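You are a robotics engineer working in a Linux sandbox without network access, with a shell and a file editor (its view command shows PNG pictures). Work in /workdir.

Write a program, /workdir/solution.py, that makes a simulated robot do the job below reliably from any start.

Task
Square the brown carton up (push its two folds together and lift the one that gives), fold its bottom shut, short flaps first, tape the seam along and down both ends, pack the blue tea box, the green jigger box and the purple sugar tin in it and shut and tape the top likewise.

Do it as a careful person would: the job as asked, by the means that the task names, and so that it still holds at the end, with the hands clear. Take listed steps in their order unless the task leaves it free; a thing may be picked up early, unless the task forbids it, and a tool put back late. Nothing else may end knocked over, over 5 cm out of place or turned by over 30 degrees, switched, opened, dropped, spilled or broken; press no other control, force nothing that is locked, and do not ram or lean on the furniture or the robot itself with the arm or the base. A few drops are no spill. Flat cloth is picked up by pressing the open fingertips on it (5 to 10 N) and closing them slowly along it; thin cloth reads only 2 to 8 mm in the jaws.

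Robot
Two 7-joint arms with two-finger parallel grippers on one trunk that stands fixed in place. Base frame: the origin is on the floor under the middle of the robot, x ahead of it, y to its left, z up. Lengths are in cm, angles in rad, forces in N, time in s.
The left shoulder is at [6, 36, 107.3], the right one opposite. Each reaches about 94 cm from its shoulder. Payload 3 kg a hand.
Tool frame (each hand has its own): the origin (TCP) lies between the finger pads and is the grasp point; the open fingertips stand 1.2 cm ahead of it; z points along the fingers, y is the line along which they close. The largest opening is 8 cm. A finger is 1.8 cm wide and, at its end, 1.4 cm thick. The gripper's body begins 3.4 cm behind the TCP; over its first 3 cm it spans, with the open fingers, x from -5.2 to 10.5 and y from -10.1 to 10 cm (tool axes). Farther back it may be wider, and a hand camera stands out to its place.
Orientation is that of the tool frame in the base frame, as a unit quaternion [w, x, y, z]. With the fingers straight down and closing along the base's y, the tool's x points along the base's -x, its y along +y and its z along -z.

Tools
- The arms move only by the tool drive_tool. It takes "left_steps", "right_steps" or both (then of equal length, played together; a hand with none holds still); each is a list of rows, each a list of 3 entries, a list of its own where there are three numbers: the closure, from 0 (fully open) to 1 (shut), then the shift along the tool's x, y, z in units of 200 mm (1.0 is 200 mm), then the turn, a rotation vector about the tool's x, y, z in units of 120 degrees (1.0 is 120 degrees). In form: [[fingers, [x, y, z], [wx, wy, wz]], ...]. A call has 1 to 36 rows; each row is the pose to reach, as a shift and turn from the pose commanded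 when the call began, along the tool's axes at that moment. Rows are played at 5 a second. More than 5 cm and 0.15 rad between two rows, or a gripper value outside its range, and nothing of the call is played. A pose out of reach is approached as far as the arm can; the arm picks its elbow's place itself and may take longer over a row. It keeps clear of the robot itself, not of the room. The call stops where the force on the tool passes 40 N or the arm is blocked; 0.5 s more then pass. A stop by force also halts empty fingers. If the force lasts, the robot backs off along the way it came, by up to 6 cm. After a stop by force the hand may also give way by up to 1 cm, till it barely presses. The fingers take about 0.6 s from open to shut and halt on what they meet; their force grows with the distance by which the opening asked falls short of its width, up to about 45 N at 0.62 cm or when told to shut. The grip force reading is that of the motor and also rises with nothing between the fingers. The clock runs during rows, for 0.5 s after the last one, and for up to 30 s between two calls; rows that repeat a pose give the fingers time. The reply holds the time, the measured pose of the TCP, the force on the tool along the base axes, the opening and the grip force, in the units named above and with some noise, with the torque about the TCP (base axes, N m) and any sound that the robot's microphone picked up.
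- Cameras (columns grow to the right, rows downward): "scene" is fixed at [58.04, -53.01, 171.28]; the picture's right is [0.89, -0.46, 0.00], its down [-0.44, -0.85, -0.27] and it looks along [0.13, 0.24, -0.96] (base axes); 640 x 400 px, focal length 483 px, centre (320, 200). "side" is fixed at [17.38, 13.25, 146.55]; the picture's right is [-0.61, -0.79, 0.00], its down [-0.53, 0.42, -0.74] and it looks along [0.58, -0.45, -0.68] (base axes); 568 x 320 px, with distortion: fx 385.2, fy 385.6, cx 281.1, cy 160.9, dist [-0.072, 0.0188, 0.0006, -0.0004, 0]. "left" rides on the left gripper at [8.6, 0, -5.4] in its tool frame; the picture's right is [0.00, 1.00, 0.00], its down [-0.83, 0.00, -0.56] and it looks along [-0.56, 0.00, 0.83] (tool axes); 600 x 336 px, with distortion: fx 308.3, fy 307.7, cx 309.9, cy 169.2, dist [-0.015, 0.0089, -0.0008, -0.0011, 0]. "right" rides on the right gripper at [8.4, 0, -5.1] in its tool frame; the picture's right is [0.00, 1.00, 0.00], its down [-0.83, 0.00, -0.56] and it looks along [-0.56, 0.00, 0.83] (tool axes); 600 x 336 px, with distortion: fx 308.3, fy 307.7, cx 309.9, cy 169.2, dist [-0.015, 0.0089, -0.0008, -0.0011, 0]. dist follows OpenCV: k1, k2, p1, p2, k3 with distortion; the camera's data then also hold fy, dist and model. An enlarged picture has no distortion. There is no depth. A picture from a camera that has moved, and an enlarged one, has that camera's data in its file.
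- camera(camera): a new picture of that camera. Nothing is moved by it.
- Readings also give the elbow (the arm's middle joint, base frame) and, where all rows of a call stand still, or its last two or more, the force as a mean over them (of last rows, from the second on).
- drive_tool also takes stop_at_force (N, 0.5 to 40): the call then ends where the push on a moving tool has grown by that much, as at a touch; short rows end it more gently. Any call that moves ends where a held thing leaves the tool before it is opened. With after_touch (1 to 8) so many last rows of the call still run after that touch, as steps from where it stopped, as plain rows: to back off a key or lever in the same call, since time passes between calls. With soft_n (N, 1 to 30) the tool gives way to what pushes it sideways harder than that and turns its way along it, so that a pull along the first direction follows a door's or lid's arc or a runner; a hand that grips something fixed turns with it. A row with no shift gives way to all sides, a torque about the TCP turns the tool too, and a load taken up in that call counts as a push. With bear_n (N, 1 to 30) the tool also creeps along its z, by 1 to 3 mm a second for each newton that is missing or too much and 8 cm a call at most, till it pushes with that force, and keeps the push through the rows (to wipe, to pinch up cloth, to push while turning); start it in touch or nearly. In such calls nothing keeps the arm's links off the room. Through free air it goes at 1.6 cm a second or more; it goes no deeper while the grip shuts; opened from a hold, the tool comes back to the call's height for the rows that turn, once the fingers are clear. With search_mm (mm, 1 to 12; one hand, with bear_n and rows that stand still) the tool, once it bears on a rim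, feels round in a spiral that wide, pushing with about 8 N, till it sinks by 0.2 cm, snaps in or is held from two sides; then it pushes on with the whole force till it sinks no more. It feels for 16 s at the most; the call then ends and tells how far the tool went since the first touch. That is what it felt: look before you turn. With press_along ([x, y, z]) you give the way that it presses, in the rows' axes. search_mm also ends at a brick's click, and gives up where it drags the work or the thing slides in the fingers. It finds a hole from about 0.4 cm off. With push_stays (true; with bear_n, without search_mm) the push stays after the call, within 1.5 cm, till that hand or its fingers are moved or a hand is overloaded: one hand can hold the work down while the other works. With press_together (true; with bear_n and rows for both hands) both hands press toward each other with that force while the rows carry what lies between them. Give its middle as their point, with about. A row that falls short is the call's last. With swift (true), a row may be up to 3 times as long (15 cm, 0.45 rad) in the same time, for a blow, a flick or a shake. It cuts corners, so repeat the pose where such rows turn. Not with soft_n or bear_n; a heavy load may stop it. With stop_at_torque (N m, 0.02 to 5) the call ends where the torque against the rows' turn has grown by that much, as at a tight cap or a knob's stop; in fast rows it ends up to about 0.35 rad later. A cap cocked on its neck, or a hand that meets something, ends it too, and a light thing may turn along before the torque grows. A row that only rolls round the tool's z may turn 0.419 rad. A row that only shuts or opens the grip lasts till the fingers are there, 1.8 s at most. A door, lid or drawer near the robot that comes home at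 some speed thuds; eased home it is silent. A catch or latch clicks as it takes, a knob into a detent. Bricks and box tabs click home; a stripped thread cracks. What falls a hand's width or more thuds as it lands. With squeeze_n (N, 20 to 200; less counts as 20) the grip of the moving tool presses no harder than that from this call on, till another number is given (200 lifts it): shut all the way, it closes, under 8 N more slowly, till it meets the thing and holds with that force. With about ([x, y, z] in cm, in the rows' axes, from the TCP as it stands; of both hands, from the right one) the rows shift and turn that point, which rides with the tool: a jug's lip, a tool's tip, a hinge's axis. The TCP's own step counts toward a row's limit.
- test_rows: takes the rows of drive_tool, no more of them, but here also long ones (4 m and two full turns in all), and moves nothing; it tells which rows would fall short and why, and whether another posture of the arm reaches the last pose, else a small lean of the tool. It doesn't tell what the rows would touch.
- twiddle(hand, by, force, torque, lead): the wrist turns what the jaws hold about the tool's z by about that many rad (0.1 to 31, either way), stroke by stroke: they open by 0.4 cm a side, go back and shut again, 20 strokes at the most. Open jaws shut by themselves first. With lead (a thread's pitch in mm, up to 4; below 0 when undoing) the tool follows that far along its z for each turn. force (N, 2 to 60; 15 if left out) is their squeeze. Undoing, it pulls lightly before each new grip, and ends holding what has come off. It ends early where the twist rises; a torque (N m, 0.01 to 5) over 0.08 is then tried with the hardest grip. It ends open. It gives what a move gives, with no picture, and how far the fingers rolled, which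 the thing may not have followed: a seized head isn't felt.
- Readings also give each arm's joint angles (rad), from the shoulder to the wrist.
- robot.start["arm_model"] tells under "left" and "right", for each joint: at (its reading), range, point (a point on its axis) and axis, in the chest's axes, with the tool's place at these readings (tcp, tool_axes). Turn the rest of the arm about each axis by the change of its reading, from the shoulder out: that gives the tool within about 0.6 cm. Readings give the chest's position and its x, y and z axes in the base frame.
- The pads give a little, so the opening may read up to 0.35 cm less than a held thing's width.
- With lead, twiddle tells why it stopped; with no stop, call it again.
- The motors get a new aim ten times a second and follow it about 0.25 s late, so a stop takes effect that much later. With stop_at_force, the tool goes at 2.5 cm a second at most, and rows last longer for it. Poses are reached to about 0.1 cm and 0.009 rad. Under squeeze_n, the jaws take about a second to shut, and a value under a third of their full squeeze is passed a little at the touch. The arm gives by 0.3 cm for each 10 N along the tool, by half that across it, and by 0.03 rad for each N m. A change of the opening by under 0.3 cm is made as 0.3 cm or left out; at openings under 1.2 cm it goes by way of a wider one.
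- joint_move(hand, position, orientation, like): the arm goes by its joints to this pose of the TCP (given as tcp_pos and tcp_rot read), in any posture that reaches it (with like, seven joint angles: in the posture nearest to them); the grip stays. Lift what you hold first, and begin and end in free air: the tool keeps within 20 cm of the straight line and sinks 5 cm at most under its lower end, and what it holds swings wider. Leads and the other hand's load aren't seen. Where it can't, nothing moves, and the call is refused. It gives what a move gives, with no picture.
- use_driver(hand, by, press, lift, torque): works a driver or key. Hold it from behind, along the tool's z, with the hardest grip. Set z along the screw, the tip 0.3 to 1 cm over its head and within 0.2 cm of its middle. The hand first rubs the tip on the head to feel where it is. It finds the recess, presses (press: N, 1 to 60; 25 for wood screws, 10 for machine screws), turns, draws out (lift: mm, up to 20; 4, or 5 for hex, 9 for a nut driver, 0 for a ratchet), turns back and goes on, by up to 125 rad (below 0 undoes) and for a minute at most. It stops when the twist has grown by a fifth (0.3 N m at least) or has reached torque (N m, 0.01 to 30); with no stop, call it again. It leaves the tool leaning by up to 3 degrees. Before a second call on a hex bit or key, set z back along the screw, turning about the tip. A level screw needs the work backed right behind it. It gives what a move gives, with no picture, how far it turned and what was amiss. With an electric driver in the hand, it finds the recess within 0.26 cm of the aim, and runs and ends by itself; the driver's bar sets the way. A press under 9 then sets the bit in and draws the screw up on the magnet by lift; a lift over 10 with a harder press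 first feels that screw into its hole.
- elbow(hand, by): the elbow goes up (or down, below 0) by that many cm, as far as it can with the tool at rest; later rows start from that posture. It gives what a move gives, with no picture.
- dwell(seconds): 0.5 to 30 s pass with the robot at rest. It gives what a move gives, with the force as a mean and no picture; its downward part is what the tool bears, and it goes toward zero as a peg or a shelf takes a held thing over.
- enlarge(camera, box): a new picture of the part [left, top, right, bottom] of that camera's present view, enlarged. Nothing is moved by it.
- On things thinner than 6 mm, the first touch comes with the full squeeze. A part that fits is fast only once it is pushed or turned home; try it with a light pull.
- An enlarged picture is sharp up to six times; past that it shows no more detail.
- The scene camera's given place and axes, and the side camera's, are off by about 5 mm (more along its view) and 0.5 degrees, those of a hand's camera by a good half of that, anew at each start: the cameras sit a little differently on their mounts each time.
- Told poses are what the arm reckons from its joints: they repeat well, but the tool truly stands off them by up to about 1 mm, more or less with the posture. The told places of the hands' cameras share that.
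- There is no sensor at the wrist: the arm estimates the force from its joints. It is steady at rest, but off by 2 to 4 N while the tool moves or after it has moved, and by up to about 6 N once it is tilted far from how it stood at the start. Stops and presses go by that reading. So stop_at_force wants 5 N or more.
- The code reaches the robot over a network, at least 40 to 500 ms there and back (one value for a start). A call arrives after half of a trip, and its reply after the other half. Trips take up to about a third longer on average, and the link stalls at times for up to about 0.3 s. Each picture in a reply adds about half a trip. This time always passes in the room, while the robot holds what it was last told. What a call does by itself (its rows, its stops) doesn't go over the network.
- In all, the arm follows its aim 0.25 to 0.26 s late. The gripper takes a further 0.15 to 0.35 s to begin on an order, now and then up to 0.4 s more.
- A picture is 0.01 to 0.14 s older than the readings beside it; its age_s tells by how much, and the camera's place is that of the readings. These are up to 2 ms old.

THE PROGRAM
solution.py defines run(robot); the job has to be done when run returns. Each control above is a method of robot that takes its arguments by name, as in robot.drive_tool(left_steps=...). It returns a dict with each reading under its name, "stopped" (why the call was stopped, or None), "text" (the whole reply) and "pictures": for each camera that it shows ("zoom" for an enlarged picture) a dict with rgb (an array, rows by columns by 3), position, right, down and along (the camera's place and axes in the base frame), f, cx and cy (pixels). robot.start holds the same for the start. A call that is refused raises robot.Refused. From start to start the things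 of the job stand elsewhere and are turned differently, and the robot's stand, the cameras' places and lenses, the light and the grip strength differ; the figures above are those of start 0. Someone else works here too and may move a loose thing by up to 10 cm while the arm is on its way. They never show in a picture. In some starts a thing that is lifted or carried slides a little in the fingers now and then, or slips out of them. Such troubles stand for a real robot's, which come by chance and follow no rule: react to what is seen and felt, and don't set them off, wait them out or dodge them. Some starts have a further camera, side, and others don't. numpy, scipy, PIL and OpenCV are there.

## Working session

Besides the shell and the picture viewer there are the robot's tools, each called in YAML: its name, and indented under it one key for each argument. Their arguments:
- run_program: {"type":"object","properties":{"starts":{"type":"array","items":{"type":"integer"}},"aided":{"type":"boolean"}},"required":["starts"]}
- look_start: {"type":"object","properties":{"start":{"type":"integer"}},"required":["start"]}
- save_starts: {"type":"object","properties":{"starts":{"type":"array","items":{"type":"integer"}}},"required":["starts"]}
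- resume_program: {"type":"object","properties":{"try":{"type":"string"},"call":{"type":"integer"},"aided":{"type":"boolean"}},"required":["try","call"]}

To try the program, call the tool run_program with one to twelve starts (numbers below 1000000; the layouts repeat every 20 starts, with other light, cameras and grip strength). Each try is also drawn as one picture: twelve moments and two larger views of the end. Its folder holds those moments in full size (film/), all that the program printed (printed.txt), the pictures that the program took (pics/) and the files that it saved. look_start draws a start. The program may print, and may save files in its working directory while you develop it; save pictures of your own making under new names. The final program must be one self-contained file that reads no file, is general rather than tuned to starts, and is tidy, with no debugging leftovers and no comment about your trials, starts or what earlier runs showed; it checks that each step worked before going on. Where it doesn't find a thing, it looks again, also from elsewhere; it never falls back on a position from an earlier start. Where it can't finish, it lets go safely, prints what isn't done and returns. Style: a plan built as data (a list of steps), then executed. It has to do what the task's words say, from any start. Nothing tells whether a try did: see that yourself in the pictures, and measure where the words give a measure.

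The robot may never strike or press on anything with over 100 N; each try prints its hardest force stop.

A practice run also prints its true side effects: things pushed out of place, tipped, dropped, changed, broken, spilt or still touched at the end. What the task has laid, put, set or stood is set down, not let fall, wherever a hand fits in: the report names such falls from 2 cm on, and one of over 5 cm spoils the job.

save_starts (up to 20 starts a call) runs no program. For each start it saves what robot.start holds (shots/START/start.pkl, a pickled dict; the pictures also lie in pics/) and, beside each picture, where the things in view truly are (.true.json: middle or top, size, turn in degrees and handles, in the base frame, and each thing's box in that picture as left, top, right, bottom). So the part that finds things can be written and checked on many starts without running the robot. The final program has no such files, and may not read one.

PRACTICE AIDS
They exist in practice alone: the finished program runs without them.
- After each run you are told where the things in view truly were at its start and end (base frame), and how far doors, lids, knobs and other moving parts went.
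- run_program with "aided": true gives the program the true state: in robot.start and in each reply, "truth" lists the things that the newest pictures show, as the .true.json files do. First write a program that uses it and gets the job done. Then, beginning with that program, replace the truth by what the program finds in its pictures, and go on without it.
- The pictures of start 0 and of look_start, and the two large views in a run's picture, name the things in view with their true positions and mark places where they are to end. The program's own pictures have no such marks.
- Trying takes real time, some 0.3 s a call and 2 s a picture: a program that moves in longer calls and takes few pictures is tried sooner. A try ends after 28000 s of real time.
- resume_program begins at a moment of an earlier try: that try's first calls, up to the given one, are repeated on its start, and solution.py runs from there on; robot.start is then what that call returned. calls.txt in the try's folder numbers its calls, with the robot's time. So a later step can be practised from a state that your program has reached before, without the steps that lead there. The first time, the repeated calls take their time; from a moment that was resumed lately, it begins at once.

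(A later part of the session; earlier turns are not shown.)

```bash
cd /workdir; ls; wc -l prog/*.py; ls runs | tail -8
```

```text
build
dry.py
ends.py
gam.py
lay.py
log.py
mk
mont.py
pic.py
pics
prog
prog_ctx5
runs
shots
solution.py
src
st.py
st1.py
start0
sub.py
t1.py
t2.py
tools.py
v
  131 prog/a_geom.py
  234 prog/b_rig.py
   37 prog/c_aided.py
  333 prog/c_sight.py
  774 prog/d_job.py
   24 prog/e_run.py
  101 prog/z_dev.py
 1634 total
057_start7
058_start7
059_start7
060_start7
061_start11
062_start11
063_start11
063_start15
```

```bash
cd /workdir; cat prog/a_geom.py prog/b_rig.py
```

```text
"""Squares a flat carton up, shuts and tapes its bottom, packs three things and shuts and tapes its top."""
import collections
import contextlib
import itertools
import math

import cv2
import numpy as np
from scipy.optimize import least_squares
from scipy.spatial.transform import Rotation

# ---------------------------------------------------------------- geometry (cm, degrees, N)

X, Y, Z = np.eye(3)
TABLE = 74.0
HANDS = ('left', 'right')
SIDE = {'left': -1, 'right': 1}


def vec(*parts):
    return np.array(parts, float)


def unit(v):
    return np.asarray(v, float) / np.linalg.norm(v)


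def sind(angle):
    return math.sin(math.radians(angle))


def cosd(angle):
    return math.cos(math.radians(angle))


def wrap(angle, period=360):
    return (angle + period / 2) % period - period / 2


def heading(yaw):
    return vec(cosd(yaw), sind(yaw), 0)


def bearing(v):
    return math.degrees(math.atan2(v[1], v[0]))


def spin(rotvec):
    return cv2.Rodrigues(np.asarray(rotvec, float))[0]


def rotvec_of(R):
    return Rotation.from_matrix(R).as_rotvec()


def rot(axis, angle):
    return spin(unit(axis) * math.radians(angle))


def frame(z, x):
    """The tool's axes, fingers along z and the camera's side toward x."""
    z = unit(z)
    x = unit(x - z * (x @ z))
    return np.column_stack([x, np.cross(z, x), z])


def upright(yaw, pitch=0.0, roll=0.0):
    """Fingers down and the camera toward yaw; pitch swings the fingers toward the camera's side, roll across."""
    return frame(-Z, heading(yaw)) @ rot(Y, pitch) @ rot(X, roll)


def facing(side, across, slope, camera, roll=0.0):
    """One of two hands that point at each other along `across`, sloping down; camera 1 is above, -1 below."""
    up = rot(across, -roll) @ Z
    inward = -side * across
    return frame(inward * cosd(slope) - up * sind(slope), camera * (up * cosd(slope) + inward * sind(slope)))


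class Place:
    """A position and a turn on the table."""

    def __init__(self, x, y, yaw):
        self.c, self.yaw = vec(x, y, TABLE), yaw
        self.ex, self.ey = heading(yaw), heading(yaw + 90)

    def at(self, x=0.0, y=0.0, z=0.0):
        return self.c + x * self.ex + y * self.ey + z * Z

    def shifted(self, x=0.0, y=0.0, turn=0.0):
        return Place(*self.at(x, y)[:2], self.yaw + turn)

    def toward(self, other, share):
        return Place(*(self.c + (other.c - self.c) * share)[:2], self.yaw + wrap(other.yaw - self.yaw) * share)

    def distance(self, other):
        return float(np.linalg.norm(self.c - other.c))

    def near(self, other, cm, degrees, period=360):
        return self.distance(other) <= cm and abs(wrap(self.yaw - other.yaw, period)) <= degrees

    def __repr__(self):
        return '(%.2f, %.2f, %.1f deg)' % (self.c[0], self.c[1], self.yaw)


# The fingers: the tips stand ahead of the TCP, and have this half width and this thickness.
TIP, TIP_HALF, TIP_THICK = 1.24, 0.9, 1.4

# The carton: half its outer length and width, the board, and its shut end's height above the table.
HALF_LENGTH, HALF_WIDTH, BOARD = 9.85, 6.85, 0.35
LONG_PANEL, SHORT_PANEL = 19.0, 13.0
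BOTTOM_UP, TOP_UP = 16.88, 10.5
# Each pair of flaps: the hinges' distance from the middle, their depth under the shut end, the flaps' length.
FLAPS = {'short': (9.67, 0.58, 5.9), 'long': (6.67, 0.18, 6.6)}

# The things to pack: length, width and height.
BLUE, GREEN, TIN = 'blue tea box', 'green jigger box', 'purple sugar tin'
SIZES = {BLUE: (9.5, 5.0, 4.2), GREEN: (9.0, 4.4, 4.2), TIN: (5.6, 5.6, 4.0)}

# The tape gun as it lies, x from the handle toward the roller: where it is held, the roller's axis, its lower tip.
GUN_GRASP, GUN_ROLLER, GUN_NOSE = vec(-4.2, -1.75, 2.9), vec(14.15, -4.9, 2.9), vec(15.5, -4.9, 0)
ROLLER_RADIUS, HANDLE_WIDTH = 1.35, 2.2


class Trouble(Exception):
    """A step did not go as it should."""


def need(condition, complaint):
    if not condition:
        raise Trouble(complaint)


# ---------------------------------------------------------------- the arms

class Arm:
    """The joint model of one arm."""

    def __init__(self, model, chest):
        self.zero = np.array(model['at'])
        self.low, self.high = np.array(model['range']).T
        self.points = np.array(model['point']) + chest
        self.axes = np.array([unit(axis) for axis in model['axis']])
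        self.tcp = np.array(model['tcp']) + chest
        self.R = Rotation.from_matrix(np.array(model['tool_axes']).T).as_matrix()
        self.shoulder = self.points[1]
        wrist = self.R.T @ (self.points[5] - self.tcp)
        self.wrist_back, self.wrist_aside = -wrist[2], math.hypot(*wrist[:2])

    def forward(self, q):
        R, t = np.eye(3), np.zeros(3)
        points, axes = np.empty((7, 3)), np.empty((7, 3))
        for i in range(7):
            points[i], axes[i] = R @ self.points[i] + t, R @ self.axes[i]
            R = R @ spin(self.axes[i] * (q[i] - self.zero[i]))
            t = points[i] - R @ self.points[i]
        return R @ self.tcp + t, R @ self.R, points, axes

    def solve(self, p, R, q, margin=0.1, free=(1, 1, 1, 1, 1, 1, 1)):
        """Joint angles near q that bring the tool to this pose, and by how much they miss it."""
        low, high = self.low + margin, self.high - margin
        for _ in range(30):
            now, turned, points, axes = self.forward(q)
            error = np.r_[(p - now) / 30, rotvec_of(R @ turned.T)]
            if np.linalg.norm(error) < 1e-3:
                break
            J = np.vstack([np.cross(axes, now - points).T / 30, axes.T]) * free
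            for _ in range(2):
                step = J.T @ np.linalg.solve(J @ J.T + 2e-3 * np.eye(6), error)
                J = J * ~(((q <= low) & (step < 0)) | ((q >= high) & (step > 0)))
            q = np.clip(q + step * min(1.0, 0.4 / (np.abs(step).max() + 1e-9)), low, high)
        return q, 30 * np.linalg.norm(error)

    def posture(self, p, R):
        """Joint angles for this pose with the elbow up, or None."""
        toward = bearing(p - R[:, 2] * self.wrist_back - self.shoulder) - bearing(self.tcp - self.shoulder)
        swing = self.zero[0] + self.zero[2] + self.axes[0][2] * math.radians(toward)
        for roll in (0.0, -2.6, 1.5):
            q, miss = self.solve(p, R, vec(swing, 0.6, 0, 1.6, 0, 1.1, roll), 0.15, (1, 1, 0, 1, 1, 1, 1))
            if miss < 0.2:
                return q
        return None

    def spare(self, p, R):
        """How much reach is left at this pose."""
        d = R.T @ (self.shoulder - p)
        return 71.6 - math.hypot(d[2] + self.wrist_back, math.hypot(*d[:2]) - self.wrist_aside)


class Rig:
    """Both arms, moved through way points in the base frame."""

    REST = {'left': vec(46, 30, 106), 'right': vec(44, -46, 106)}

    def __init__(self, robot):
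        self.robot, self.reply = robot, robot.start
        chest = np.array(robot.start['chest position'])
        self.arm = {h: Arm(robot.start['arm_model'][h], chest) for h in HANDS}
        self.aim = {h: self.pose(h) for h in HANDS}
        self.closure = {h: 1 - self.width(h) / 8 for h in HANDS}
        self.sounds, self.trail = [], []

    def pose(self, hand):
        w, x, y, z = self.reply[hand + '_tcp_rot']
        return np.array(self.reply[hand + '_tcp_pos'], float), Rotation.from_quat([x, y, z, w]).as_matrix()

    def force(self, hand):
        return np.array(self.reply[hand + '_force'], float)

    def torque(self, hand):
        return np.array(self.reply[hand + '_torque'], float)

    def width(self, hand):
        return self.reply[hand + '_width']

    def joints(self, hand):
        return np.array(self.reply[hand + '_joint angles'], float)

    def note(self, reply):
        self.reply = reply
        if reply.get('heard'):
            self.sounds.append(str(reply['heard']))

    def heard(self, sound):
        return any(sound in s for s in self.sounds)

    def rows(self, paths, step, turn):
        """Cuts way points (position, axes, closure; None keeps the last) into rows that all hands play together."""
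        last = {h: (*self.aim[h], self.closure[h]) for h in paths}
        rows = {h: [] for h in paths}
        for points in zip(*paths.values()):
            goal = {h: tuple(old if new is None else new for old, new in zip(last[h], (*point, None, None)))
                    for h, point in zip(paths, points)}
            moves = {h: (goal[h][0] - last[h][0], rotvec_of(last[h][1].T @ goal[h][1])) for h in paths}
            count = max(max(1, math.ceil(np.linalg.norm(d) / step), math.ceil(np.linalg.norm(w) / turn))
                        for d, w in moves.values())
            for h, (d, w) in moves.items():
                rows[h] += [(last[h][0] + d * k / count, last[h][1] @ spin(w * k / count), goal[h][2])
                            for k in range(1, count + 1)]
            last = goal
        return rows

    def play(self, paths, step=4.0, turn=0.13, **options):
        """Plays the paths. False if a touch that was asked for ended them; any other stop is trouble."""
        rows = self.rows(paths, step, turn)
        for first in range(0, len(next(iter(rows.values()))), 36):
            part = {h: rows[h][first:first + 36] for h in rows}
            steps = {}
            for h in part:
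                p0, R0 = self.aim[h]
                steps[h + '_steps'] = [[float(np.clip(closure, 0, 1)), (R0.T @ (p - p0) / 20).tolist(),
                                        (rotvec_of(R0.T @ R) / math.radians(120)).tolist()]
                                       for p, R, closure in part[h]]
            self.note(self.robot.drive_tool(**steps, **options))
            stopped, short = self.reply['stopped'], False
            self.extend_trail(part)
            for h in part:
                p, R, self.closure[h] = part[h][-1]
                now = self.pose(h)
                off = np.linalg.norm(now[0] - p) > 2.2 or np.linalg.norm(rotvec_of(now[1].T @ R)) > 0.12
                self.aim[h] = now if stopped or off else (p, R)
                short |= off
            if stopped:
                need('stop_at_force' in options, 'a move was stopped: %s' % stopped)
                return False
            need(not short, 'an arm fell short of its aim')
        return True

    def extend_trail(self, rows):
        """Notes the rows of a call, as far as they were played."""
        now = {h: self.pose(h) for h in rows}
        misses = sum(np.array([np.linalg.norm(p - now[h][0]) + 5 * np.linalg.norm(R - now[h][1]) for p, R, _ in rows[h]])
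                     for h in rows)
        still = {h: (*self.aim[h], self.closure[h]) for h in HANDS}
        played = len(misses) - int(np.argmin(misses[::-1]))
        self.trail += [{**still, **{h: rows[h][k] for h in rows}} for k in range(played)]

    @contextlib.contextmanager
    def retracing(self):
        """Should trouble come up, the hands go back the way they came."""
        self.trail = [{h: (*self.aim[h], self.closure[h]) for h in HANDS}]
        try:
            yield
        except Trouble:
            self.play({h: [poses[h] for poses in reversed(self.trail)] for h in HANDS})
            raise

    def go(self, hand, p=None, R=None, closure=None, **options):
        return self.play({hand: [(p, R, closure)]}, **options)

    def shift(self, hand, by, **options):
        return self.go(hand, self.aim[hand][0] + by, **options)

    def both(self, pose, stations, **options):
        """Plays pose(side, *station) on both hands."""
        return self.play({h: [pose(SIDE[h], *np.atleast_1d(s)) for s in stations] for h in HANDS}, **options)

    def jaws(self, hand, closure, rows=3, **options):
        self.play({hand: [(None, None, closure)] * rows}, **options)

    def wait(self, seconds):
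        self.note(self.robot.dwell(seconds=seconds))

    def route(self, hand, p, R, count=12):
        """A straight way to a pose, on which the wrist turns as its joints allow."""
        arm, start, q0 = self.arm[hand], self.aim[hand][0], self.joints(hand)
        q1 = arm.posture(p, R)
        need(q1 is not None, 'the %s arm does not reach there' % hand)
        return [(start + (p - start) * k, arm.forward(q0 + (q1 - q0) * k)[1])
                for k in np.linspace(0, 1, count + 1)[1:-1]] + [(p, R)]

    def travel(self, goals, closure=None):
        """Takes each hand through free air to its pose, and raises an elbow that has strayed."""
        self.play({h: [(*pose, closure) for pose in self.route(h, *goals[h])] for h in goals})
        for h in goals:
            if abs(self.joints(h)[2]) > 0.3:
                self.note(self.robot.elbow(hand=h, by=20))

    def above(self, hand, p, R, height):
        """The pose lifted to this height above the table, drawn in where the reach runs out."""
        p = vec(p[0], p[1], max(p[2], TABLE + height))
        while self.arm[hand].spare(p, R) < 0.3 and p[0] > 50:
            p = p + unit((self.arm[hand].shoulder - p) * (1, 1, 0)) * 0.5
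        return p, R

    def rise(self, hands, height):
        paths = {h: [self.above(h, *self.aim[h], height)] for h in hands if self.aim[h][0][2] < TABLE + height - 0.1}
        if paths:
            self.play(paths)

    def rest(self, hands=HANDS):
        """Takes the hands up and out of the way, fingers down."""
        hands = [h for h in hands if np.linalg.norm(self.aim[h][0] - self.REST[h]) > 0.5]
        if hands:
            self.rise(hands, 27)
            self.travel({h: (self.REST[h], upright(180)) for h in hands})

    def within_reach(self, hand, p, R):
        """The pose, leaning away from the shoulder as little as the reach demands."""
        across = np.cross(p - self.arm[hand].shoulder, Z)
        for lean in range(0, 25, 3):
            leaning = rot(across, lean) @ R
            if self.arm[hand].spare(p, leaning) > 0.6:
                break
        return p, leaning

    def forces(self):
        return {h: self.force(h) for h in HANDS}

    def push(self, hand, direction, free):
        """How hard a hand pushes this way, against the readings taken before the touch."""
        return float((free[hand] - self.force(hand)) @ direction)

    def bear(self, hands, direction, free, wanted, give=0.04, limit=1.2):
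        """Moves hands that are in touch, or nearly, till each pushes with about the wanted force; gives how far."""
        moved = dict.fromkeys(hands, 0.0)
        for _ in range(7):
            lack = {h: wanted - self.push(h, direction, free) for h in hands}
            lack = {h: n if n > 0.2 * wanted else min(0, n + max(6, 0.5 * wanted)) for h, n in lack.items()}
            by = {h: np.clip(moved[h] + np.clip(lack[h] * give, -0.4, 0.4), -limit, limit) - moved[h] for h in hands}
            if all(abs(d) < 0.02 for d in by.values()):
                break
            self.play({h: [(self.aim[h][0] + direction * by[h],)] for h in hands}, step=0.2)
            moved = {h: moved[h] + by[h] for h in hands}
        need(all(self.push(h, direction, free) > 0.4 * wanted for h in hands), 'nothing is there to press on')
        return moved
```

```bash
cd /workdir; cat prog/c_sight.py prog/e_run.py prog/z_dev.py
```

```text
# ---------------------------------------------------------------- shapes, each a list of convex solids

def block(place, xs, ys, zs):
    return np.array([place.at(*corner) for corner in itertools.product(xs, ys, zs)])


def drum(place, x, y, radius, zs):
    return np.array([place.at(x + radius * cosd(a), y + radius * sind(a), z) for a in range(0, 360, 20) for z in zs])


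def item_shape(name, place):
    length, width, height = SIZES[name]
    if name == TIN:
        return [drum(place, 0, 0, width / 2 - 0.2, (0, height))]
    return [block(place, (-length / 2, length / 2), (-width / 2, width / 2), (0, height))]


def gun_shape(place):
    """The teal parts: the handle and the face of the roll's hub."""
    return [block(place, (-14.7, -2.4), (-2.65, -0.8), (1.3, 4.25)), drum(place, 3.75, 0.9, 3.45, (5.1,))]


class Lying(collections.namedtuple('Lying', 'opened')):
    """The carton on a long wall, its other walls opened by this angle."""

    def shape(self, place):
        x, z = SHORT_PANEL * cosd(self.opened), SHORT_PANEL * sind(self.opened)
        ends = LONG_PANEL / 2 + 0.25
        return [np.array([place.at(side * ends + up * x, y, 0.1 + up * (z + 0.4))
                          for side in (-1, 1) for up in (0, 1) for y in (-11.6, 11.6)])]


class Standing(collections.namedtuple('Standing', 'top short long')):
    """The carton on end: its height, and the angles of its upper flaps, two of each kind."""

    def shape(self, place):
        xs, ys, zs = (-HALF_LENGTH, HALF_LENGTH), (-HALF_WIDTH, HALF_WIDTH), (0, self.top - 0.4)
        solids = [block(place, (x,), ys, zs) for x in xs] + [block(place, xs, (y,), zs) for y in ys]
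        solids += [block(place, xs, ys, (0,))] if self.top == TOP_UP else []
        for pair, half in (('short', HALF_WIDTH - 0.7), ('long', HALF_LENGTH - 0.6)):
            flaps = Flaps(place, self.top, pair)
            for side, angle in zip((-1, 1), getattr(self, pair)):
                hinge, along, _ = flaps.axes(side, angle)
                solids.append(np.array([hinge + along * r + np.cross(flaps.across, Z) * s
                                        for r in (0, flaps.length) for s in (-half, half)]))
        return solids


FLAT, TUBE = Lying(2), Lying(90)


def robot_shape(rig, camera):
    """Generous hulls of what may stand between this camera and the table."""
    ball = np.array([unit(d) for d in itertools.product((-1, 0, 1), repeat=3) if any(d)])
    solids = []
    for hand in HANDS:
        p, R = rig.pose(hand)
        half = rig.width(hand) / 2
        parts = [[(x, side * (half + out), z) for x in (-1.3, 1.3) for out, z in ((-0.3, 1.5), (1.8, 1.5), (-0.3, -1.2), (1, -3.4), (4.5, -3.4))]
                 for side in (-1, 1)]
        if hand != camera:
            parts += [list(itertools.product((-4.5, 4.5), (-11.5, 11.5), (-11.5, -2.8))),
                      list(itertools.product((-7.5, 11.5), (-3.2, 3.2), (-10, -2.8)))]
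            joints = rig.arm[hand].forward(rig.joints(hand))[2]
            chain = [(joints[1], 10), (joints[3], 11), (joints[5], 12), (p - R[:, 2] * 24, 7.5), (p - R[:, 2] * 14, 7)]
            solids += [np.vstack([a + ball * ra, b + ball * rb]) for (a, ra), (b, rb) in zip(chain, chain[1:])]
        solids += [p + np.array(part) @ R.T for part in parts]
    return solids


# ---------------------------------------------------------------- seeing

# Colours as directions from white in the plane of log(red / green) and log(blue / green):
# from and to which angle, and how far from white.
BROWN, TEAL, ORANGE = 'brown', 'teal', 'orange'
HUES = {BLUE: (84, 135, 0.22, 9), TIN: (42, 82, 0.25, 9), GREEN: (189, 245, 0.13, 9), TEAL: (155, 191, 0.22, 9),
        BROWN: (285, 320, 0.2, 0.62), ORANGE: (278, 312, 0.62, 9)}


class Picture:
    """One picture, freed of lens distortion and colour cast, with the part that the robot hides."""

    def __init__(self, data, covers, white):
        self.position = np.array(data['position'], float)
        self.axes = np.array([data['right'], data['down'], data['along']], float)
        self.focal, self.centre = vec(data['f'], data.get('fy', data['f'])), vec(data['cx'], data['cy']) - 0.5
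        rgb = np.asarray(data['rgb'], np.float32)
        if data.get('dist') is not None:
            lens = np.array([[self.focal[0], 0, self.centre[0]], [0, self.focal[1], self.centre[1]], [0, 0, 1]])
            rgb = cv2.undistort(rgb, lens, np.asarray(data['dist'], float))
        self.size = rgb.shape[:2]
        self.free = ~self.draw(covers)
        rgb = cv2.GaussianBlur(rgb, (0, 0), 1.0)
        logs = np.log(rgb + 6)
        self.light, tint = logs[..., 1], logs[..., ::2] - logs[..., 1:2]
        pale = self.free & (np.abs(tint - white).max(axis=2) < 0.2) & (rgb.max(axis=2) < 248)
        pale &= self.on_table() & (self.light > np.percentile(self.light, 90) - 0.6)
        self.white = np.median(tint[pale], axis=0) if pale.mean() > 0.03 else white
        self.bright = np.percentile(self.light, 90)
        tint = (tint - self.white) * (rgb.min(axis=2, keepdims=True) < 235)
        self.hue, self.chroma = np.degrees(np.arctan2(tint[..., 1], tint[..., 0])) % 360, np.linalg.norm(tint, axis=2)

    def project(self, points):
        seen = (points - self.position) @ self.axes.T
        return seen[..., :2] / np.maximum(seen[..., 2:], 1e-3) * self.focal + self.centre

    def draw(self, solids):
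        """Which pixels these solids cover."""
        mask = np.zeros(self.size, np.uint8)
        for points in solids:
            depth = (points - self.position) @ self.axes[2] - 1.0
            ahead = depth > 0
            if not ahead.all():
                share = depth[ahead, None] / (depth[ahead, None] - depth[~ahead])
                cuts = points[ahead, None] + share[..., None] * (points[~ahead] - points[ahead, None])
                points = np.vstack([points[ahead], cuts.reshape(-1, 3)])
            if len(points) > 2:
                cv2.fillConvexPoly(mask, cv2.convexHull(np.round(self.project(points) * 16).astype(np.int32)), 1, shift=4)
        return mask.view(bool)

    def on_table(self, edge=50):
        return self.draw([block(Place(0, 0, 0), (edge + 0.7, 93), (-80, 19), (0,))])

    def grey(self):
        """The white table, in light or shade, and the wall."""
        return self.free & (self.chroma < 0.14) & (self.light > self.bright - 1.4)

    def colour(self, name):
        first, last, low, high = HUES[name]
        return self.free & (self.hue > first) & (self.hue < last) & (self.chroma > low) & (self.chroma < high)

    def sample(self, image, points):
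        """The image's values at a grid of points; 0 outside the picture."""
        where = np.clip(self.project(points), -9, 9999).astype(np.float32)
        return cv2.remap(image.astype(np.float32), where, None, cv2.INTER_LINEAR)


def ground(xs, ys, height):
    return np.stack(np.meshgrid(xs, ys, [TABLE + height], indexing='ij'), axis=-1)[:, :, 0]


class Evidence:
    """For each pixel of some pictures, whether it speaks for a thing (1), against it (-1) or says nothing (0)."""

    def __init__(self, pictures, votes):
        self.pictures = pictures
        self.votes = [cv2.GaussianBlur(votes(picture).astype(np.float32), (0, 0), 1.0) for picture in pictures]

    def score(self, solids):
        return sum(float(votes[picture.draw(solids)].sum()) for picture, votes in zip(self.pictures, self.votes))

    def agreement(self, solids):
        """How well the shape fits, from -1 to 1, and the most of it that any one picture tells about."""
        masks = [picture.draw(solids) for picture in self.pictures]
        told = [np.abs(votes[mask]).sum() for mask, votes in zip(masks, self.votes)]
        whole = [cv2.contourArea(cv2.convexHull(picture.project(np.vstack(solids)).astype(np.float32)))
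                 for picture in self.pictures]
        return self.score(solids) / max(1, sum(told)), max(a / max(1, b) for a, b in zip(told, whole))

    def fit(self, shape, starts, step=1.0, turn=4.0):
        """The place near the best of the starts at which the shape fits best."""
        best, place = max(((self.score(shape(start)), start) for start in starts), key=lambda pair: pair[0])
        while step > 0.04:
            moves = [(step, 0, 0), (-step, 0, 0), (0, step, 0), (0, -step, 0)]
            moves += [(0, y * step / 2, s * turn) for s in (-1, 1) for y in (0, -1, 1)] if turn else []
            score, moved = max(((self.score(shape(p)), p) for p in (place.shifted(*move) for move in moves)), key=lambda pair: pair[0])
            if score > best:
                best, place = score, moved
            else:
                step, turn = step / 2, turn / 2
        return place

    def patch(self, inner, outer, height):
        """The spot on the table with most of the colour within the inner radius and least out to the outer one."""
        xs, ys = np.arange(44, 100, 0.5), np.arange(-85, 46, 0.5)
        seen = np.max([picture.sample(votes > 0.3, ground(xs, ys, height)) for picture, votes in zip(self.pictures, self.votes)], axis=0)
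        radius = np.hypot(*np.mgrid[-2 * outer:2 * outer + 1, -2 * outer:2 * outer + 1]) / 2
        weights = np.where(radius < inner, 1 - 0.3 * radius / inner, -1.0 * (radius <= outer))
        fits = cv2.filter2D(seen, -1, weights, borderType=cv2.BORDER_CONSTANT)
        i, j = np.unravel_index((fits - 1e6 * (ys > 36)).argmax(), fits.shape)
        return xs[i], ys[j]


class Sight:
    """Finds the things. A finder takes pictures and gives a place, or None if they don't show the thing well enough."""

    GUN_LOOKOUT = vec(58, -60, 108)
    LOOKOUTS = (('left', vec(56, 8, 106)), ('right', vec(58, -30, 106)), ('right', GUN_LOOKOUT),
                ('left', vec(70, 5, 108)), ('left', vec(60, 25, 106)), ('right', vec(72, -35, 108)))

    def __init__(self, rig):
        self.rig = rig
        self.white = {camera: np.zeros(2) for camera in ('scene', 'side', *HANDS)}
        self.edge, self.pictures = 50.0, []

    def look(self, cameras=None):
        """New pictures; a camera that turns out not to be there is forgotten."""
        pictures = []
        for camera in [c for c in self.white if c in (cameras or self.white)]:
            try:
                data = self.rig.robot.camera(camera=camera)['pictures'][camera]
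            except self.rig.robot.Refused:
                del self.white[camera]
                continue
            pictures.append(Picture(data, robot_shape(self.rig, camera), self.white[camera]))
            self.white[camera] = pictures[-1].white
        self.pictures = pictures
        return pictures

    def search(self, what, finder, *arguments):
        """Looks with all cameras, then with the hands at rest, then from other places."""
        found = finder(self.look(), *arguments)
        for hand, p in ((None, None), *self.LOOKOUTS):
            if found is not None:
                return found
            self.rig.rest([h for h in HANDS if h != hand])
            if hand:
                self.rig.rise([hand], 27)
                self.rig.travel({hand: (p, upright(180))})
            found = finder(self.look(), *arguments)
        need(found is not None, 'the %s is not to be seen' % what)
        return found

    def table_edge(self, pictures):
        """The x at which the white table begins."""
        xs, ys = np.arange(44, 70, 0.25), np.arange(-70, 18.0)
        points = ground(xs, ys, 0)
        free = sum(picture.sample(picture.free, points).sum(axis=1) for picture in pictures)
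        white = sum(picture.sample(picture.grey() & (picture.light > picture.bright - 0.7), points).sum(axis=1) for picture in pictures)
        share = white / np.maximum(free, 1)
        rise = [share[i:i + 8].mean() - share[i - 8:i].mean() for i in range(8, len(xs) - 8)]
        return float(xs[8 + np.argmax(rise)]) if max(rise) > 0.25 else None

    def item(self, pictures, name, near=None):
        evidence = Evidence(pictures, lambda picture: picture.colour(name) * 1.5 - picture.free * 0.5)
        x, y = evidence.patch(6, 9, 3)
        starts = [Place(x + dx, y + dy, yaw) for yaw in range(0, 1 if name == TIN else 180, 15)
                  for dx in (-1.5, 0, 1.5) for dy in (-1.5, 0, 1.5)]
        place = evidence.fit(lambda p: item_shape(name, p), starts + ([near] if near else []), turn=0 if name == TIN else 8)
        fits, told = evidence.agreement(item_shape(name, place))
        around = evidence.agreement([drum(place, 0, 0, SIZES[name][0], (0, 4))])[0]
        DEBUG.append((name, fits, told, around))
        if fits < 0.4 or told < 0.35 or around > fits - 0.3:
            return None
        if near:
            return Place(*place.c[:2], near.yaw + (0 if name == TIN else wrap(place.yaw - near.yaw, 180)))
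        return place

    def gun(self, pictures, near=None):
        evidence = Evidence(pictures, lambda picture: picture.colour(TEAL) * 2.0 - picture.free)
        x, y = evidence.patch(4, 4, 5)
        starts = [[Place(x, y, yaw).shifted(-u, -v) for yaw in range(-180, 180, 6)]
                  for u, v in ((3.75, 0.9), (-5, -1.75), (-9, -1.75), (-13, -1.75))] + ([[near]] if near else [])
        place = evidence.fit(gun_shape, [evidence.fit(gun_shape, group) for group in starts])
        parts = [evidence.agreement([solid]) for solid in gun_shape(place)]
        DEBUG.append(('gun', parts))
        enough = 0.2 if near and place.near(near, 2, 10) else 0.7
        return place if all(fits > 0.3 and told > enough for fits, told in parts) else None

    def board(self, pictures):
        def votes(picture):
            return (picture.colour(BROWN) | picture.colour(ORANGE)) * picture.on_table(self.edge) * 1.0 - picture.grey()
        return Evidence(pictures, votes)

    def flat(self, pictures, near=None):
        """The flat carton. The slits between its upper flaps tell at which end the fold gives."""
        evidence = self.board(pictures)
        x, y = evidence.patch(14, 14, 0.5)
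        starts = [Place(x + dx, y + dy, yaw) for yaw in range(-180, 0, 15) for dx in (-3, 0, 3) for dy in (-3, 0, 3)]
        starts += [near.shifted(SHORT_PANEL / 2)] if near else []
        middle = evidence.fit(lambda p: FLAT.shape(p.shifted(-SHORT_PANEL / 2)), starts, step=2)
        fits, told = evidence.agreement(FLAT.shape(middle.shifted(-SHORT_PANEL / 2)))
        slits = self.slit(pictures, middle) - self.slit(pictures, middle.shifted(turn=180))
        DEBUG.append(('flat', fits, told, slits))
        if near and abs(near.ex @ middle.ex) > 0.7:
            slits = near.ex @ middle.ex
        if fits < 0.82 or told < 0.3 or abs(slits) < 0.1:
            return None
        return middle.shifted(turn=0 if slits > 0 else 180).shifted(-SHORT_PANEL / 2)

    def slit(self, pictures, middle):
        """How dark the slits are where they would be."""
        x, depths = (SHORT_PANEL - LONG_PANEL) / 2, [0.0]
        for picture, side in itertools.product(pictures, (-1, 1)):
            points = np.array([[middle.at(x + dx, side * y, 0.9) for y in np.arange(6, 10.5, 0.3)] for dx in np.arange(-2.4, 2.5, 0.15)])
            if picture.sample(picture.free, points).min() > 0.9:
                profile = np.median(picture.sample(picture.light, points), axis=1)
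                depths.append(max(min(profile[i - 6], profile[i + 6]) - profile[i] for i in range(8, 25)))
        return max(depths)

    def carton(self, pictures, form, near):
        """The carton, which should have this form and stand about there."""
        if form == FLAT:
            return self.flat(pictures, near)
        evidence = self.board(pictures)
        place = evidence.fit(form.shape, [near])
        if evidence.score(form.shape(place)) < 1.03 * evidence.score(form.shape(near)) or place.near(near, 0.8, 3):
            place = near.toward(place, 0.5 if place.near(near, 1.2, 4) else 0.2)
        if evidence.agreement(form.shape(place))[0] < 0.85 or not place.near(near, 1.5, 6):
            starts = [near.shifted(x, y, turn) for x in range(-9, 10, 3) for y in range(-9, 10, 3) for turn in (-24, 0, 24)]
            place = evidence.fit(form.shape, starts + [place], step=2, turn=8)
        fits, told = evidence.agreement(form.shape(place))
        DEBUG.append(('carton', fits, told))
        return place if fits > 0.8 and told > 0.15 else None

    def prefers(self, pictures, shape, other):
        """From -1 to 1, how much more the pictures speak for one shape of the carton than for another."""
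        evidence = self.board(pictures)
        masks = [picture.draw(shape) * 1.0 - picture.draw(other) for picture in pictures]
        told = sum(np.abs(votes * mask).sum() for votes, mask in zip(evidence.votes, masks))
        result = sum((votes * mask).sum() for votes, mask in zip(evidence.votes, masks)) / (told + 100)
        DEBUG.append(('prefers', result, told))
        return result

    def inside(self, pictures, name, carton):
        """How many square cm of the thing are seen through the carton's opening."""
        points = np.array([[carton.at(x, y, TOP_UP) for x in np.arange(-9, 9.1, 0.5)] for y in np.arange(-6, 6.1, 0.5)])
        result = max(picture.sample(picture.colour(name), points).sum() / 4 for picture in pictures)
        DEBUG.append(('inside', result))
        return result

    def taped(self, pictures, carton, top):
        """The share of the seam that is seen to be under tape, or None if the seam is hidden."""
        points = np.array([[carton.at(x, y, top) for y in np.arange(-1.5, 1.6, 0.5)] for x in np.arange(-8.5, 8.6, 0.5)])
        shares = [(picture.sample(picture.colour(ORANGE), points).mean(axis=1) > 0.5).mean()
                  for picture in pictures if picture.sample(picture.free, points).mean() > 0.95]
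        DEBUG.append(('taped', shares))
        return max(shares, default=None)


DEBUG = []


def attempt(job, words, action, *arguments):
    """Tries a step a few times, letting go and standing back after each failure."""
    for _ in range(3):
        try:
            action(job, *arguments)
            return True
        except job.failures as trouble:
            print('%s: %s' % (words, trouble))
        try:
            job.let_go()
        except job.failures as trouble:
            print('letting go: %s' % trouble)
    return False


def run(robot):
    job = Job(robot)
    for number, step in enumerate(PLAN):
        if not attempt(job, *step):
            print('Not done: %s.' % '; '.join(words for words, *_ in PLAN[number:]))
            return
    print('The carton is packed and taped shut.')


class Counted:
    def __init__(self, robot, n):
        self.robot, self.n, self.start, self.Refused, self.truth = robot, n, robot.start, robot.Refused, {}
    def __getattr__(self, name):
        def call(**kw):
            self.n += 1
            r = getattr(self.robot, name)(**kw)
            if name == 'camera':
                if kw['camera'] == 'scene': self.truth = {}
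                self.truth.update({t['name']: t for t in r.get('truth') or []})
            if name in ('drive_tool', 'joint_move'):
                with open('log.txt', 'a') as f:
                    import sys, json
                    fr, where = sys._getframe(1), []
                    while fr: where.append(fr.f_code.co_name); fr = fr.f_back
                    f.write(json.dumps({'n': self.n, 'where': [w for w in where[::-1] if w not in ('run', '<module>', 'play', 'attempt', 'traced', 'go', 'both') and w[0] != '_' and w != 'run_path'], 'hands': [h for h in HANDS if h + '_steps' in kw or kw.get('hand') == h], 'heard': r.get('heard'), 'stopped': r['stopped'], 'clock': r.get('clock'),
                                        **{k: v for k, v in r.items() if k.startswith(HANDS)}}) + '\n')
            return r
        return call


def view_pose(target, az, el, dist):
    R = upright(az + 180, el - 56)
    return target - (heading(az) * cosd(el) - Z * sind(el)) * dist - R @ vec(8.5, 0, -5.2), R


def inspect(job):
    rig, c = job.rig, job.carton
    rig.rest()
    for h, t, az, el, d in (('left', c.at(-9.85, 0, job.top - 4), c.yaw - 15, 33, 25), ('right', c.at(9.85, 0, job.top - 4), c.yaw + 125, 48, 25)):
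        try:
            p, R = view_pose(t, az, el, d)
            rig.travel({h: rig.above(h, p, R, job.top + 12)}, 0); rig.go(h, p, R)
            rig.robot.enlarge(camera=h, box=[160, 60, 460, 280])
            rig.rest()
        except Trouble as e: print('inspect', e)
    print('carton', *np.round(c.c[:2], 2), round(c.yaw, 1))


def note(*a):
    with open('sight.txt', 'a') as f: print(*a, file=f)


def spy(robot, name):
    plain = getattr(Sight, name)
    def finder(self, pictures, *a):
        import time
        DEBUG.clear(); t0 = time.process_time(); p = plain(self, pictures, *a); T = robot.truth; t = None
        near = a[-1] if a and isinstance(a[-1], Place) else None
        if name == 'carton' and a[0] == FLAT: return p
        key = a[0] if name == 'item' else 'teal tape gun' if name == 'gun' else 'brown carton'
        if name in ('item', 'gun', 'flat', 'carton') and key in T:
            t = Place(*T[key]['centre'][:2], T[key]['yaw'])
            if name == 'carton' and isinstance(a[0], Standing): t = t.shifted(0, 6.67 if T[key]['centre'][2] > 83 else -6.67)
        err = lambda q: '%+.1f %+.1f %+.0f' % (*(q.c - t.c)[:2], wrap(q.yaw - t.yaw, 180))
        dbg = ' '.join('%.2f' % v for d in DEBUG for x in d[1:] for v in np.ravel(x))
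        flaps = ' '.join('%s=%.0f' % (''.join(w[0] for w in n[13:].split()), v['now']) for n, v in sorted(T.items()) if 'now' in v) if name == 'carton' else ''
        note('  #%d' % robot.n, name, a[0][:5] if name in ('item', 'inside') else '', p if name in ('item', 'gun', 'flat', 'carton', 'table_edge') else '', '[%s]' % dbg,
             ('err ' + err(p)) if t and p else ('true %s' % t) if t else '', ('reck ' + err(near)) if t and near else '', flaps, '%.1fs' % (time.process_time() - t0))
        return p
    setattr(Sight, name, finder)


def run(robot):
    import json, traceback
    robot = Counted(robot, STATE['call'] if STATE else 0)
    for name in ('item', 'gun', 'flat', 'carton', 'prefers', 'inside', 'taped', 'table_edge'): spy(robot, name)
    job = Job(robot)
    P = lambda p: p and [*p.c[:2], p.yaw]
    Q = lambda p: p and Place(*p)
    if STATE:
        job.items = {n: Q(p) for n, p in STATE['items'].items()}
        job.carton, job.gun, job.gun_home = Q(STATE['carton']), Q(STATE['gun']), Q(STATE['home'])
        job.gun_tilt = STATE.get('tilt', 0)
        job.form = eval(STATE['form'])
        job.rig.closure = STATE['closure']; job.rig.aim = {h: (np.array(p), np.array(R)) for h, (p, R) in STATE['aim'].items()}
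        job.bench = Bench(STATE['edge']); job.sight.edge = STATE['edge']
        job.sight.white = {k: np.array(v) for k, v in STATE['white'].items()}
    for k, (words, action, *args) in enumerate(PLAN):
        if k < FIRST: continue
        with open('states.txt', 'a') as f:
            f.write(json.dumps({'step': k, 'call': robot.n, 'items': {n: P(p) for n, p in job.items.items()}, 'carton': P(job.carton), 'gun': P(job.gun), 'home': P(job.gun_home), 'form': repr(job.form), 'tilt': job.gun_tilt, 'edge': job.sight.edge,
                                'white': {c: np.array(v, float).tolist() for c, v in job.sight.white.items()}, 'closure': job.rig.closure, 'aim': {h: [p.tolist(), R.tolist()] for h, (p, R) in job.rig.aim.items()}}) + '\n')
        if k > LAST: break
        note('%d %s (call %d, t=%.0f)' % (k, words, robot.n, job.rig.reply.get('clock', 0)))
        def traced(job, *args):
            try: action(job, *args)
            except Exception as e:
                tb = [f.name for f in traceback.extract_tb(e.__traceback__)][1:]
                print('step', k, 'call', robot.n, tb[-4:]); note('  TROUBLE', robot.n, repr(e), tb)
                if not RETRY: raise SystemError(repr(e))
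                raise
        try:
            if not attempt(job, words, traced, *args): print('GAVE UP at', k); break
        except Exception as e:
            print('FAILED', k, traceback.format_exc()[-500:] if RETRY else e); break
    else:
        print('ALL DONE t=%.0f' % job.rig.reply['clock'])
    if INSPECT and isinstance(job.form, Standing): inspect(job)
```

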